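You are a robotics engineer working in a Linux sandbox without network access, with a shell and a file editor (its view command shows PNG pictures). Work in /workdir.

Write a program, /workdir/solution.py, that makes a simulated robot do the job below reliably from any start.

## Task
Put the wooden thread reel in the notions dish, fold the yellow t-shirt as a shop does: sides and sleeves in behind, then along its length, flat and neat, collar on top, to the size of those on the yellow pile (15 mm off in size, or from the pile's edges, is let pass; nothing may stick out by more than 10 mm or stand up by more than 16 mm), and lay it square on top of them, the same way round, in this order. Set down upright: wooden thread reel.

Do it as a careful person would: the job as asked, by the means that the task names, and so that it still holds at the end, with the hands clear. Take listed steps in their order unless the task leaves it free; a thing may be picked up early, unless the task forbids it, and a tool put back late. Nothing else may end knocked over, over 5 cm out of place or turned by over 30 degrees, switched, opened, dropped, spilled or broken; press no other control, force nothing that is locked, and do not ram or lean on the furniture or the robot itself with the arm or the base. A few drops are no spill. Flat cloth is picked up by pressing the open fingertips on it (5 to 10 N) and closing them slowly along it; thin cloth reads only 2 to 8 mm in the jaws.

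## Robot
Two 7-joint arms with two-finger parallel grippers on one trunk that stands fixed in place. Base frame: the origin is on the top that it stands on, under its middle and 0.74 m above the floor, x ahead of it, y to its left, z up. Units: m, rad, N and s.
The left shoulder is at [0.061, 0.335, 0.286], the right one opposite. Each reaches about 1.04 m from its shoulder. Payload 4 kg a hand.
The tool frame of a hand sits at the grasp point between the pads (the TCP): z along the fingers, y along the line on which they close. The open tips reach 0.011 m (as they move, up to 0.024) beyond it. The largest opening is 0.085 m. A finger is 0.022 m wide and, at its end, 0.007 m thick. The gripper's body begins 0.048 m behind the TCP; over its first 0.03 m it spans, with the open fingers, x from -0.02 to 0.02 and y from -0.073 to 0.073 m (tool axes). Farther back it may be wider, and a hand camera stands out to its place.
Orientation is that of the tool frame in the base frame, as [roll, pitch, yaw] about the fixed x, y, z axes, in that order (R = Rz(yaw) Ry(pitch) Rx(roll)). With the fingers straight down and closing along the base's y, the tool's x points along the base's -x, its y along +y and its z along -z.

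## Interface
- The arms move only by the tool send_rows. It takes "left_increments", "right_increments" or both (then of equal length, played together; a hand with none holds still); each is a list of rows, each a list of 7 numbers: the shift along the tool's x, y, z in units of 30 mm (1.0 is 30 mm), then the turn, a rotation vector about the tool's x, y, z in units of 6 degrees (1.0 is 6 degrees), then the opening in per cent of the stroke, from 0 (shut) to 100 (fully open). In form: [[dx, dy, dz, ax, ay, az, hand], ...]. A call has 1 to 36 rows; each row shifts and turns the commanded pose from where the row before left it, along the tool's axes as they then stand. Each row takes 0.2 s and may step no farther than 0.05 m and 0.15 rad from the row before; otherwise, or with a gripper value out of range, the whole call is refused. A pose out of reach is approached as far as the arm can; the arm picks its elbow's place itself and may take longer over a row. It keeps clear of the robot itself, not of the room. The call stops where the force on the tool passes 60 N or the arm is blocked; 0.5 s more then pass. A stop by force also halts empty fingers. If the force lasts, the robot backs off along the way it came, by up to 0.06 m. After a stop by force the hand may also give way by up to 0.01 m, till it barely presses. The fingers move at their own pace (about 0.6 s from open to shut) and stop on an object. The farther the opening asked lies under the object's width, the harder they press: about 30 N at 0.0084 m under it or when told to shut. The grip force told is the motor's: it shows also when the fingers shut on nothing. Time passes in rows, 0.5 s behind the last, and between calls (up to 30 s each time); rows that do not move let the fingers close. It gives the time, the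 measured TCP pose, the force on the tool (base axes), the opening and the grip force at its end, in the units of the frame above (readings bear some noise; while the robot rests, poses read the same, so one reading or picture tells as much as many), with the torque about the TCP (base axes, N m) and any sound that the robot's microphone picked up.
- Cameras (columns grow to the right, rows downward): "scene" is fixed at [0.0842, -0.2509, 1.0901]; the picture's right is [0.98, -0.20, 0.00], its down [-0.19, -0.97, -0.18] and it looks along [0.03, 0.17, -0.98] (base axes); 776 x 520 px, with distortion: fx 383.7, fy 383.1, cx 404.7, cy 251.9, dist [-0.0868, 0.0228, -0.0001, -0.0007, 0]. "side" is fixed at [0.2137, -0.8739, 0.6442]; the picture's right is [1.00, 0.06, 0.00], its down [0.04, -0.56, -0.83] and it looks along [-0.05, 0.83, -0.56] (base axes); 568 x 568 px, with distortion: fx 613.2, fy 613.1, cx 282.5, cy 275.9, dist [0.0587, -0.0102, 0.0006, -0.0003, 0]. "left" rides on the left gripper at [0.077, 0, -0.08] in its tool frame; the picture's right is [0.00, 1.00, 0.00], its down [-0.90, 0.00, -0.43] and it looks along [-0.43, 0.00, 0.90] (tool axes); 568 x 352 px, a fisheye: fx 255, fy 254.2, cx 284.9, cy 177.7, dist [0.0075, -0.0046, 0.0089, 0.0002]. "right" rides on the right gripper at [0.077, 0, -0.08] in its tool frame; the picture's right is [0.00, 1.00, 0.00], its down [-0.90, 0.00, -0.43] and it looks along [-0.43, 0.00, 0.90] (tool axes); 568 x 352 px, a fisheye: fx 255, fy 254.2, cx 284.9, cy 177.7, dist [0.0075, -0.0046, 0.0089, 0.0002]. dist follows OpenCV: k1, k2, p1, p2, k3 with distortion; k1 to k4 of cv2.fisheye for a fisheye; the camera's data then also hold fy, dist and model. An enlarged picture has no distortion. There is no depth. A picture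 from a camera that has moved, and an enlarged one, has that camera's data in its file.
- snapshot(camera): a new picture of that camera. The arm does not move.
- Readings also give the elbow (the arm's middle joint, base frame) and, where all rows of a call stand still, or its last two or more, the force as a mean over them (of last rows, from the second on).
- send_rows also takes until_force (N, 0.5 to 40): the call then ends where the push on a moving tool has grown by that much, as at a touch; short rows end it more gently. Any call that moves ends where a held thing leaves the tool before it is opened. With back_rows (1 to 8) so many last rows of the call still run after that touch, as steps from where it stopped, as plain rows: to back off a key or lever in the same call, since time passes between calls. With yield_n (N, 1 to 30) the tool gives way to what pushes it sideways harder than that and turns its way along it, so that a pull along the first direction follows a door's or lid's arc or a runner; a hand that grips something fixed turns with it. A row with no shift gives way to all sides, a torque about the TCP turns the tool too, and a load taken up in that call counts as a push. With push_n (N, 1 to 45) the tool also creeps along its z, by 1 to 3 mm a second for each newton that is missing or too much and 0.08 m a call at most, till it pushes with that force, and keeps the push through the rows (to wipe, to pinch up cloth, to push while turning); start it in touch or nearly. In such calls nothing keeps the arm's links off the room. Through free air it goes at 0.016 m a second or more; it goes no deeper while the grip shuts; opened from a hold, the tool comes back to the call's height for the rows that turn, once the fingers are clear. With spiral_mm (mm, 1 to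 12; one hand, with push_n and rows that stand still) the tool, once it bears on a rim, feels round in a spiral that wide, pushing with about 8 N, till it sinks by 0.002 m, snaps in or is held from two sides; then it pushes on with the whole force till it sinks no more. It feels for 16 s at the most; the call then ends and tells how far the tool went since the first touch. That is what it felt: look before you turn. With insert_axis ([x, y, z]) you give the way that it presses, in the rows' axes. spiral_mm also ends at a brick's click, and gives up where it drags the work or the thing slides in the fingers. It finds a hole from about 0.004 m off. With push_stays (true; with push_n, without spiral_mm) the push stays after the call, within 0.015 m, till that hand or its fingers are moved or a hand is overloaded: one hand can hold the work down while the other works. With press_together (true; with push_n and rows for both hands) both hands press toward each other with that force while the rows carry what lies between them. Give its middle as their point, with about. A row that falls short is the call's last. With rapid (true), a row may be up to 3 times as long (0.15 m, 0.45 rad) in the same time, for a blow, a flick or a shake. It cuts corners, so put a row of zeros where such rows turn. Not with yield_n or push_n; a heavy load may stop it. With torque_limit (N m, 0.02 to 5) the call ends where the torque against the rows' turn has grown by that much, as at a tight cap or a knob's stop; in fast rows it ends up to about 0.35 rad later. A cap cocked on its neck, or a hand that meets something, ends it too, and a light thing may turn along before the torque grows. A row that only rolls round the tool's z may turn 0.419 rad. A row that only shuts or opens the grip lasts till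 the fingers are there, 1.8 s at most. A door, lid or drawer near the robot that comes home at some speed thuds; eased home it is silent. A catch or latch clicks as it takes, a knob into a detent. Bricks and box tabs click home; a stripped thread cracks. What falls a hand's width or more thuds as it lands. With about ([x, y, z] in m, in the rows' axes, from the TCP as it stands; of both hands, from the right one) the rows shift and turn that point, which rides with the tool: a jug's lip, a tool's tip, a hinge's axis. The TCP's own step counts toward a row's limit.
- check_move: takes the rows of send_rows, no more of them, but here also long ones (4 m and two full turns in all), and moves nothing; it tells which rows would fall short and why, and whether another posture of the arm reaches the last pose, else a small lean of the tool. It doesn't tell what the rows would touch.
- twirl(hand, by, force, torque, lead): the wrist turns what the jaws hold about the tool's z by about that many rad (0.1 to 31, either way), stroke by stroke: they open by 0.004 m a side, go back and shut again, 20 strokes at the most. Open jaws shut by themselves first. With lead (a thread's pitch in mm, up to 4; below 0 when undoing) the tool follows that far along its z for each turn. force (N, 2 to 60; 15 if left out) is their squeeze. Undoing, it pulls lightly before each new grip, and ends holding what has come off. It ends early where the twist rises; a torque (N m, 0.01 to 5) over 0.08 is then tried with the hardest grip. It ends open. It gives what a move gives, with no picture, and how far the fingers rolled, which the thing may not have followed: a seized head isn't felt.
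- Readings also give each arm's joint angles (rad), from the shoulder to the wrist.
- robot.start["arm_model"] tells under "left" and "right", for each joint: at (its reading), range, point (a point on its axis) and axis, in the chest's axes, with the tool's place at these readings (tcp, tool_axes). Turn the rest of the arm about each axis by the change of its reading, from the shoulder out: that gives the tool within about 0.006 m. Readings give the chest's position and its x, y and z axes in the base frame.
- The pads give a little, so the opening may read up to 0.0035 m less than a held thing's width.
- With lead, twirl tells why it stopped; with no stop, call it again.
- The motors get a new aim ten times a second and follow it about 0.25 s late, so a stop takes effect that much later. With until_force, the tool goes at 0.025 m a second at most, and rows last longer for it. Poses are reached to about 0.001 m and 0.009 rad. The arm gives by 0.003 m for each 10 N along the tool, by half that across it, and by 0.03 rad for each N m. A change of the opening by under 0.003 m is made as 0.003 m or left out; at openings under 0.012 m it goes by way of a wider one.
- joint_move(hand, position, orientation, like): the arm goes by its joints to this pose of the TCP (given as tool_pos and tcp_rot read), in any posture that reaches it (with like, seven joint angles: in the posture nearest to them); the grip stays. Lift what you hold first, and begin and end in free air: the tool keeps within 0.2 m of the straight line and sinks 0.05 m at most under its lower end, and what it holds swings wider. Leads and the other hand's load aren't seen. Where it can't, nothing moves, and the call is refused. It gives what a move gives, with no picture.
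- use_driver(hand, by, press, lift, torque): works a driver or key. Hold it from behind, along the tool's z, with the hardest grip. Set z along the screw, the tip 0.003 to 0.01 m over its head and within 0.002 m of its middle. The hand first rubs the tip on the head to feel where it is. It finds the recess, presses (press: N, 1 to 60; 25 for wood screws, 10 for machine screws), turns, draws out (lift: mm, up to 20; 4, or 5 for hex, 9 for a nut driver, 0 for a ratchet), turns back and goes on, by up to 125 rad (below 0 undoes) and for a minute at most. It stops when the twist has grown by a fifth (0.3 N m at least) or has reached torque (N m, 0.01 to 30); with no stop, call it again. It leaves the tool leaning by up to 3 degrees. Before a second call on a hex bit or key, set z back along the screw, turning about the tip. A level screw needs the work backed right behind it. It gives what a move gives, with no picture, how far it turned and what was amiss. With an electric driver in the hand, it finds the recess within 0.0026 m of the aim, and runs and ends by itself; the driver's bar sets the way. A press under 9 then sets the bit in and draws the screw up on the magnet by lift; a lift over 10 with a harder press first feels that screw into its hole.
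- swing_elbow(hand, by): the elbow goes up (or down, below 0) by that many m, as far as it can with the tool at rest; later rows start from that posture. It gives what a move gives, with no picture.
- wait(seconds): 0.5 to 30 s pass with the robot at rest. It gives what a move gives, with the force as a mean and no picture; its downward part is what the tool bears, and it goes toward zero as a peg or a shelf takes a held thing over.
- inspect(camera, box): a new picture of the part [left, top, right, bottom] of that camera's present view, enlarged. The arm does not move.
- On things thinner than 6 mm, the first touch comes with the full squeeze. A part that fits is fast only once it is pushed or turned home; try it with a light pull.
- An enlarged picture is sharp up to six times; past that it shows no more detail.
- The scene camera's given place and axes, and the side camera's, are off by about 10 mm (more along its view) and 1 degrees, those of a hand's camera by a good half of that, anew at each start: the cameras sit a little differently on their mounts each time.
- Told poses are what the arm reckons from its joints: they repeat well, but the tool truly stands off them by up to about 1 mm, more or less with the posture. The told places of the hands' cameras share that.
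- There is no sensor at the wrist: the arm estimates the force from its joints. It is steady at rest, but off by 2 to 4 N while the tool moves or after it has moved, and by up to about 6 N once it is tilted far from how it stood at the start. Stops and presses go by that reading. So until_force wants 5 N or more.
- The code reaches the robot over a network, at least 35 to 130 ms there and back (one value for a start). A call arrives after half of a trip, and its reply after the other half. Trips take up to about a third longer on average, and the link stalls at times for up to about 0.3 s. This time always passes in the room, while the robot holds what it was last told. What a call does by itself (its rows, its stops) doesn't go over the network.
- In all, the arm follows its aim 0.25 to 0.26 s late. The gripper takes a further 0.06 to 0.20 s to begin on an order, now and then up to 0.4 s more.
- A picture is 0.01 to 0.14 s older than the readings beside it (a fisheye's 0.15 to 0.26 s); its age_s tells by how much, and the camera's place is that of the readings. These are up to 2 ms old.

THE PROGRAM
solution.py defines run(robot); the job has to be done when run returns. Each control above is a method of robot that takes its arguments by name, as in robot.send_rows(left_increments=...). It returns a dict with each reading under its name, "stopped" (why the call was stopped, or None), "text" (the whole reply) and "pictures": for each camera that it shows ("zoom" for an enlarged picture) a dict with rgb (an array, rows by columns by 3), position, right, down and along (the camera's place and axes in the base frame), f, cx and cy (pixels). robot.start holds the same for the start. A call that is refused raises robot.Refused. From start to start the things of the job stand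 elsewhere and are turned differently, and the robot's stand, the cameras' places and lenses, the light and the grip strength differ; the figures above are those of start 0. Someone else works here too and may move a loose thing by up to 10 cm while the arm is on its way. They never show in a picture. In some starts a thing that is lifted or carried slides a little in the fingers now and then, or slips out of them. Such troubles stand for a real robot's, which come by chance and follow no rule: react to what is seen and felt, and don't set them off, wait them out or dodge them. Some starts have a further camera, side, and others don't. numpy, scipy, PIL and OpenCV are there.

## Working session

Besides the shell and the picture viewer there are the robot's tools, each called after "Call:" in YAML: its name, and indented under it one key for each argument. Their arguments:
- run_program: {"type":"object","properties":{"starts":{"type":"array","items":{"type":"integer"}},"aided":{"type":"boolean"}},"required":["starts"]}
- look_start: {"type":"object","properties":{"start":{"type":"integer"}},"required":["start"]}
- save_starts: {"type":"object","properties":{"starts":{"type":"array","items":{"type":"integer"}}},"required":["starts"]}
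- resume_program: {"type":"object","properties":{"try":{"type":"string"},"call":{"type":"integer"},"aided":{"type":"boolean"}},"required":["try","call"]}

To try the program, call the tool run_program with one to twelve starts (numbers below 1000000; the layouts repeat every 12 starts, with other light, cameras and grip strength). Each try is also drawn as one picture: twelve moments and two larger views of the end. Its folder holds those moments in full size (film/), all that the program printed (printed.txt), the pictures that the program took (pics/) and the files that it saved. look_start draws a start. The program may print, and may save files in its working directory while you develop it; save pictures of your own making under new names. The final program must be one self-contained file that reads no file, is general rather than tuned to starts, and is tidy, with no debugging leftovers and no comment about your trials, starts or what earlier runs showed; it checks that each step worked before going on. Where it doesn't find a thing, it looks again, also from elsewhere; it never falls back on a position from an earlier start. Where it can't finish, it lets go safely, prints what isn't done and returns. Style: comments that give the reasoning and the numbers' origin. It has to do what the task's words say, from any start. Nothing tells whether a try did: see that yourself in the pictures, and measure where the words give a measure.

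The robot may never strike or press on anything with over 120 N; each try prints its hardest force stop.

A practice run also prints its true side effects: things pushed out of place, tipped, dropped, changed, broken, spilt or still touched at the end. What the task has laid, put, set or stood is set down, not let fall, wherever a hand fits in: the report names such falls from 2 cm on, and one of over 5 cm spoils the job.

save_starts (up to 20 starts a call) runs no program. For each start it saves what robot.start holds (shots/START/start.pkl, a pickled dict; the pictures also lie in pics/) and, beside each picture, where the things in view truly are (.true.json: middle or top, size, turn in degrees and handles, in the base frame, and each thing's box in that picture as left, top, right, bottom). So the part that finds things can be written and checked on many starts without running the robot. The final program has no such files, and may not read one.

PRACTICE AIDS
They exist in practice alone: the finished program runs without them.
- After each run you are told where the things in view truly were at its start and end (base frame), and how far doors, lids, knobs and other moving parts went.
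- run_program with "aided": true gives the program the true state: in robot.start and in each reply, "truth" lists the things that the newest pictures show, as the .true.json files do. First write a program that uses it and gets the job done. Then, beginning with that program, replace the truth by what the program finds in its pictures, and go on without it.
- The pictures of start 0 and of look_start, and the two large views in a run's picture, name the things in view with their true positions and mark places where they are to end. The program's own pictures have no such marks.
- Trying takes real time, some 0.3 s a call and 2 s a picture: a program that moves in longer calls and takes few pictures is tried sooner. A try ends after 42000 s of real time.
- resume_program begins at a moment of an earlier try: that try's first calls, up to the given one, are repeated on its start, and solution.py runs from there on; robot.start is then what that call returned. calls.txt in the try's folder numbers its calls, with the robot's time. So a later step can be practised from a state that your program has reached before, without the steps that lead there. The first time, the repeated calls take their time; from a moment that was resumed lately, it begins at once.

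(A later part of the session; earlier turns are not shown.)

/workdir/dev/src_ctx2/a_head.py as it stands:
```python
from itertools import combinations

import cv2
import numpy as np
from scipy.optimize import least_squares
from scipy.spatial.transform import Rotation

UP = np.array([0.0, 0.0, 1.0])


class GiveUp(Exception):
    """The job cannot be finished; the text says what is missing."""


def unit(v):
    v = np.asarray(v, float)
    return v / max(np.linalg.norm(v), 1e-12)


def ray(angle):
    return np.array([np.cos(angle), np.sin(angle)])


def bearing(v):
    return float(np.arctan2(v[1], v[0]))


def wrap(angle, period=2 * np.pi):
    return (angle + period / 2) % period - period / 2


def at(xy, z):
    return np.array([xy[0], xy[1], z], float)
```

View /workdir/pics/a.png

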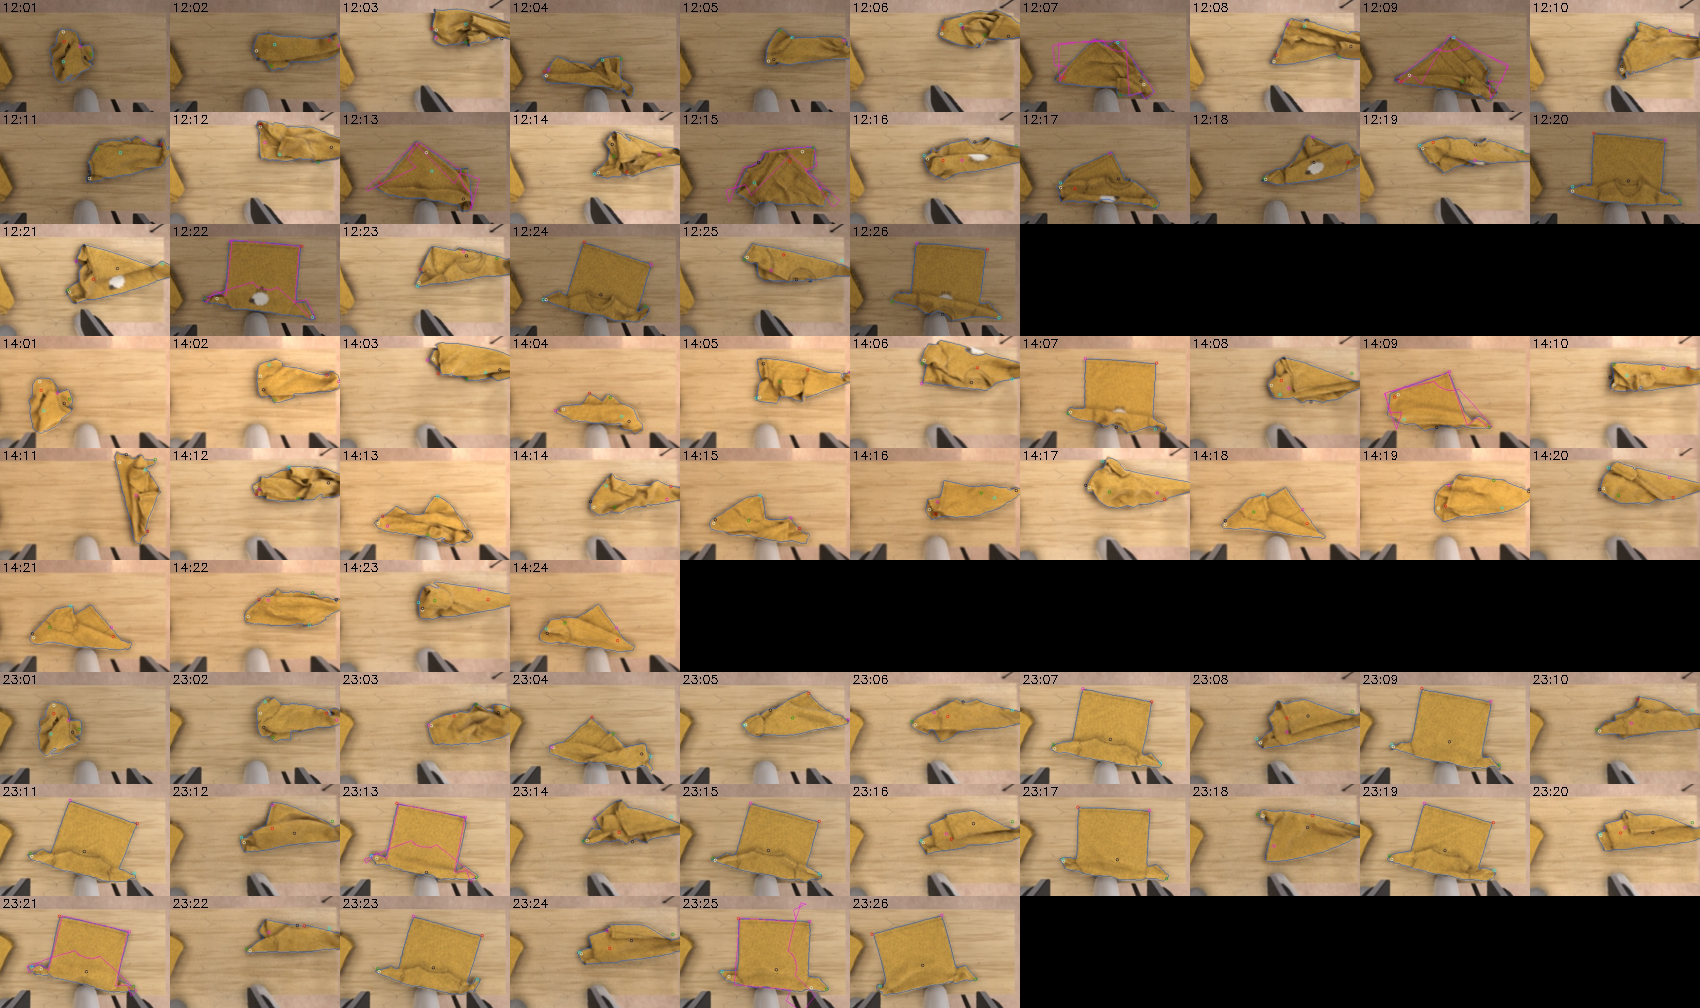

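```bash
cd /workdir; wc -l src/*.py; ls runs | tail -30
```

```text
   44 src/a_head.py
  202 src/b_motion.py
  150 src/c_vision.py
  109 src/d_shirt.py
  152 src/e_scene.py
  111 src/f_reel.py
  468 src/g_fold.py
   42 src/h_job.py
   38 src/z_log.py
 1316 total
024_start2
025_start2
026_start2
027_start2
028_start2
029_start0
029_start1
029_start10
029_start11
029_start2
029_start3
029_start4
029_start5
029_start6
029_start7
029_start8
029_start9
030_start21
031_start12
031_start13
031_start14
031_start15
031_start16
031_start17
031_start18
031_start19
031_start20
031_start21
031_start22
031_start23
```

```bash
cd /workdir; cat src/a_head.py src/b_motion.py
```

```text
import re
from itertools import combinations, product

import cv2
import numpy as np
from scipy.optimize import least_squares
from scipy.spatial.transform import Rotation

UP = np.array([0.0, 0.0, 1.0])
X_AXIS, Y_AXIS = np.eye(2)
UPRIGHT = (0.0, 0.0)


class GiveUp(Exception):
    """The job cannot be finished; the text says what is missing."""


class Mishap(Exception):
    """A step went wrong in a way that a new look and another attempt can mend."""


def unit(v):
    v = np.asarray(v, float)
    return v / max(np.linalg.norm(v), 1e-12)


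def ray(angle):
    return np.array([np.cos(angle), np.sin(angle)])


def bearing(v):
    return float(np.arctan2(v[1], v[0]))


def left_of(v):
    return np.array([-v[1], v[0]])


def wrap(angle, period=2 * np.pi):
    return (angle + period / 2) % period - period / 2


def at(xy, z):
    return np.array([xy[0], xy[1], z], float)


# --------------------------------------------------------------------------------------------
# Moving the arms
# --------------------------------------------------------------------------------------------

ROW_TIME, ROW_SHIFT, ROW_TURN, CALL_ROWS = 0.2, 0.045, 0.14, 36   # just inside send_rows' limits
STROKE = 0.085
TIPS = 0.0235       # the shut fingertips stand this far beyond the TCP; aims are for that point


def tip_reach(gap):
    """How far the fingertips stand beyond the TCP: they swing on 57 mm links, which gives the
    stated 11 mm when open and 24 mm when shut."""
    swing = gap / 2 / 0.0572 - 0.09
    return 0.011 + 0.0572 * (np.sqrt(1 - swing ** 2) - 0.758)


class Aim:
    """Where a hand is to go; what is left out stays as it is.

    heading: the side of the tool on which its camera sits (the jaws close across that way).
    lean: how the fingertips lean out of the vertical, a level vector as long as the angle."""

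    def __init__(self, pos=None, heading=None, gap=None, lean=None):
        self.pos, self.heading, self.gap, self.lean = pos, heading, gap, lean

    def after(self, old):
        return Aim(*[o if n is None else np.array(n, float) for n, o in (
            (self.pos, old.pos), (self.heading, old.heading), (self.gap, old.gap), (self.lean, old.lean))])

    def toward(self, new, f):
        return Aim(*[o + (n - o) * f for n, o in (
            (new.pos, self.pos), (new.heading, self.heading), (new.gap, self.gap), (new.lean, self.lean))])


class Hand:
    """One arm, kept with its elbow up in the upright plane through shoulder and wrist."""

    def __init__(self, name, start):
        self.name, self.side = name, 1 if name == "left" else -1
        self.shoulder = np.array([0.06, 0.335 * self.side, 0.286])
        self.upper, self.fore, self.wrist = 0.421, 0.314, 0.309 + TIPS
        self.least_q2 = 0.08 if name == "left" else -0.45     # a wall stands close behind the left elbow
        self.aim = None                 # the last Aim in full
        self.pos = self.rot = None      # the pose that the next row starts from

    def fold(self, pos, along):
        """Joints 2, 4 and 6 and the wrist's bearing, for tool axes `along` (n x 3)."""
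        w = pos - self.wrist * along - self.shoulder
        out, span = np.hypot(w[:, 0], w[:, 1]), np.linalg.norm(w, axis=1)
        a, b = self.upper, self.fore
        d = np.clip(span, a - b + 1e-3, a + b - 1e-3)
        q4 = np.pi - np.arccos((a * a + b * b - d * d) / (2 * a * b))
        q2 = np.arctan2(out, w[:, 2]) - np.arccos((a * a + d * d - b * b) / (2 * a * d))
        az = np.arctan2(w[:, 1], w[:, 0])
        s = np.sin(q2 + q4)
        forearm = np.stack([s * np.cos(az), s * np.sin(az), np.cos(q2 + q4)], 1)
        q6 = np.arccos(np.clip((forearm * along).sum(1), -1, 1))
        return q2, q4, q6, az, span

    def strain(self, pos, leans):
        """How far (m) each lean leaves the arm outside its range: the elbow (2.53 rad at most) needs
        the wrist 0.26 m off, the arm ends at 0.735 m, and the wrist bends by 2.04 rad at most."""
        angle = np.linalg.norm(leans, axis=1)
        along = np.column_stack([leans * np.sinc(angle / np.pi)[:, None], -np.cos(angle)])
        q2, _, q6, _, span = self.fold(pos, along)
        return np.maximum.reduce([0.26 - span, span - 0.715, (q6 - 1.92) * 0.3, (self.least_q2 - q2) * 0.3, 0 * span])

    def rotation(self, aim):
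        """The tool's axes for an aim, leaning toward or from the shoulder no more than it has to."""
        extra = np.radians(np.arange(-50.0, 80.0, 0.25))
        leans = aim.lean + extra[:, None] * unit((aim.pos - self.shoulder)[:2])
        lx, ly = leans[np.argmin(self.strain(aim.pos, leans) * 1e3 + np.abs(extra))]
        c, s = ray(aim.heading)
        return Rotation.from_rotvec([ly, -lx, 0]).as_matrix() @ np.array([[c, s, 0], [s, -c, 0], [0, 0, -1]])

    def level_grip(self, pos, heading):
        """An aim whose jaws close level, so that both fingertips bear: it may lean only along its
        heading, which therefore swerves where the reach asks for it."""
        angles = np.radians(np.arange(-40.0, 40.5, 1.0))
        best = None
        for swerve in np.radians(np.arange(-90, 90, 5)):
            leans = angles[:, None] * ray(heading + swerve)
            cost = self.strain(pos, leans) * 1e3 + np.abs(angles) + 2 * abs(swerve)
            if best is None or cost.min() < best[0]:
                best = cost.min(), Aim(pos, heading + swerve, None, leans[cost.argmin()])
        return best[1]

    def posture(self, aim):
        rot = self.rotation(aim)
        q2, q4, q6, az, _ = (float(v[0]) for v in self.fold(aim.pos, rot[None, :, 2]))
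        return [-self.side * az, q2, 0.0, q4, 0.0, q6, -self.side * float(wrap(aim.heading - az))]

    def heading_for(self, pos, closing):
        """Of the two headings that close the jaws along this bearing, the one farther from the
        last joint's stop (which lies where the camera faces the arm's own base)."""
        az = bearing(pos[:2] - self.shoulder[:2])
        return az + wrap(closing + np.pi / 2 - az, np.pi)


class Arms:
    def __init__(self, robot):
        self.robot, self.reply = robot, robot.start
        self.left, self.right = Hand("left", robot.start), Hand("right", robot.start)
        for hand in (self.left, self.right):
            hand.pos, hand.rot = self.measured(hand)
            hand.aim = Aim(hand.pos, bearing(hand.rot[:, 0]), self.gap(hand), np.zeros(2))

    def measured(self, hand):
        """Where the fingertips are, and the tool's axes."""
        rot = Rotation.from_euler("xyz", self.reply[hand.name + "_tcp_rot"]).as_matrix()
        return np.array(self.reply[hand.name + "_tool_pos"], float) + TIPS * rot[:, 2], rot

    def gap(self, hand):
        return float(np.clip(self.reply[hand.name + "_finger_gap"], 0, STROKE))

    def force(self, hand):
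        return np.array(self.reply[hand.name + "_force"], float)

    def jump(self, hand, aim):
        """Go to an aim by the joints, into the standard posture. True if the arm went."""
        aim = aim.after(hand.aim)
        rot = hand.rotation(aim)
        try:
            self.reply = self.robot.joint_move(
                hand=hand.name, position=[float(v) for v in aim.pos - TIPS * rot[:, 2]], like=hand.posture(aim),
                orientation=[float(v) for v in Rotation.from_matrix(rot).as_euler("xyz")])
        except self.robot.Refused:
            LOG.w('REFUSED jump')  #DEV
            return False
        hand.pos, hand.rot = self.measured(hand)
        hand.aim = Aim(hand.pos, aim.heading, None, aim.lean).after(hand.aim)
        LOG.reply(self, 'jump', [hand])  #DEV
        return True

    def settle(self, hand):
        """The elbow wanders in the course of many rows; bring it back before it gets in the way."""
        if np.abs(np.subtract(self.reply[hand.name + "_joint angles"], hand.posture(hand.aim))).max() > 0.35:
            self.jump(hand, Aim())

    def in_reach(self, call):
        """Rows that the arms cannot follow may throw them into another posture, so ask first."""
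        text = self.robot.check_move(**call)["text"]
        if 'short' in text: LOG.w('CHECK', text[:400])  #DEV
        return all(float(m) < 0.012 and float(rad) < 0.15 for m, rad in re.findall(r"short by ([\d.]+) m and ([\d.]+) rad", text))

    def go(self, *legs, checked=False, **options):
        """Play legs one after another. A leg is a dict of hands and their aims, with "speed"
        (m/s) or "time" (s) if it is to be slower than the rows allow. True if all hands arrived."""
        hands = [h for h in (self.left, self.right) if any(h in leg for leg in legs)]
        aims = {h: h.aim for h in hands}
        poses = {h: (h.pos, h.rot) for h in hands}
        rows = {h: [] for h in hands}
        for leg in legs:
            ends = {h: leg.get(h, Aim()).after(aims[h]) for h in hands}
            longest = max(np.linalg.norm(ends[h].pos - aims[h].pos) for h in hands)
            step = min(ROW_SHIFT, leg.get("speed", 1.0) * ROW_TIME)
            count = max(1, int(np.ceil(longest / step - 1e-6)), round(leg.get("time", 0) / ROW_TIME))
            for i in range(1, count + 1):
                mids = {h: aims[h].toward(ends[h], i / count) for h in hands}
                turns = {h: Rotation.from_matrix(poses[h][1].T @ h.rotation(mids[h])).as_rotvec() for h in hands}
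                shifts = {h: mids[h].pos - poses[h][0] for h in hands}
                parts = int(np.ceil(max(max(np.linalg.norm(turns[h]) / ROW_TURN,
                                            np.linalg.norm(shifts[h]) / (ROW_SHIFT + 0.001), 1) for h in hands)))
                for h in hands:
                    pos, rot = poses[h]
                    for _ in range(parts):
                        turned = rot @ Rotation.from_rotvec(turns[h] / parts).as_matrix()
                        shift = shifts[h] / parts - TIPS * (turned[:, 2] - rot[:, 2])
                        rows[h].append([float(v) for v in (*(rot.T @ shift / 0.03),
                                                           *(turns[h] / parts / np.radians(6)),
                                                           np.clip(mids[h].gap / STROKE * 100, 0, 100))])
                        rot = turned
                    poses[h] = mids[h].pos, rot
            aims = ends
        total = len(rows[hands[0]])
        calls = [{h.name + "_increments": rows[h][i:i + CALL_ROWS] for h in hands} for i in range(0, total, CALL_ROWS)]
        if checked and not self.in_reach(calls[0]):
            return False
        for call in calls:
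            self.reply = self.robot.send_rows(**call, **options)
            if self.reply["stopped"]:
                break
        arrived = not self.reply["stopped"]
        for h in hands:
            h.aim, (h.pos, h.rot) = aims[h], poses[h]
            pos, rot = self.measured(h)
            # Pressed on something, the tool stands off its order by 0.3 mm for each newton.
            push = self.force(h) @ rot[:, 2]
            order = pos - rot[:, 2] * push * 0.0003 if push < -4 else pos
            off = np.linalg.norm(order - h.pos)
            arrived &= off < 0.012
            if off > 0.002 or Rotation.from_matrix(rot.T @ h.rot).magnitude() > 0.02 or "until_force" in options:
                h.pos, h.rot = order, rot
                h.aim = Aim(order).after(h.aim)
        LOG.reply(self, f'go {total} rows {options} arrived={arrived}', hands)  #DEV
        return arrived

    def must(self, *legs, **options):
        if not self.go(*legs, **options):
            raise Mishap(self.reply["stopped"] or "a hand does not get to its place")
```

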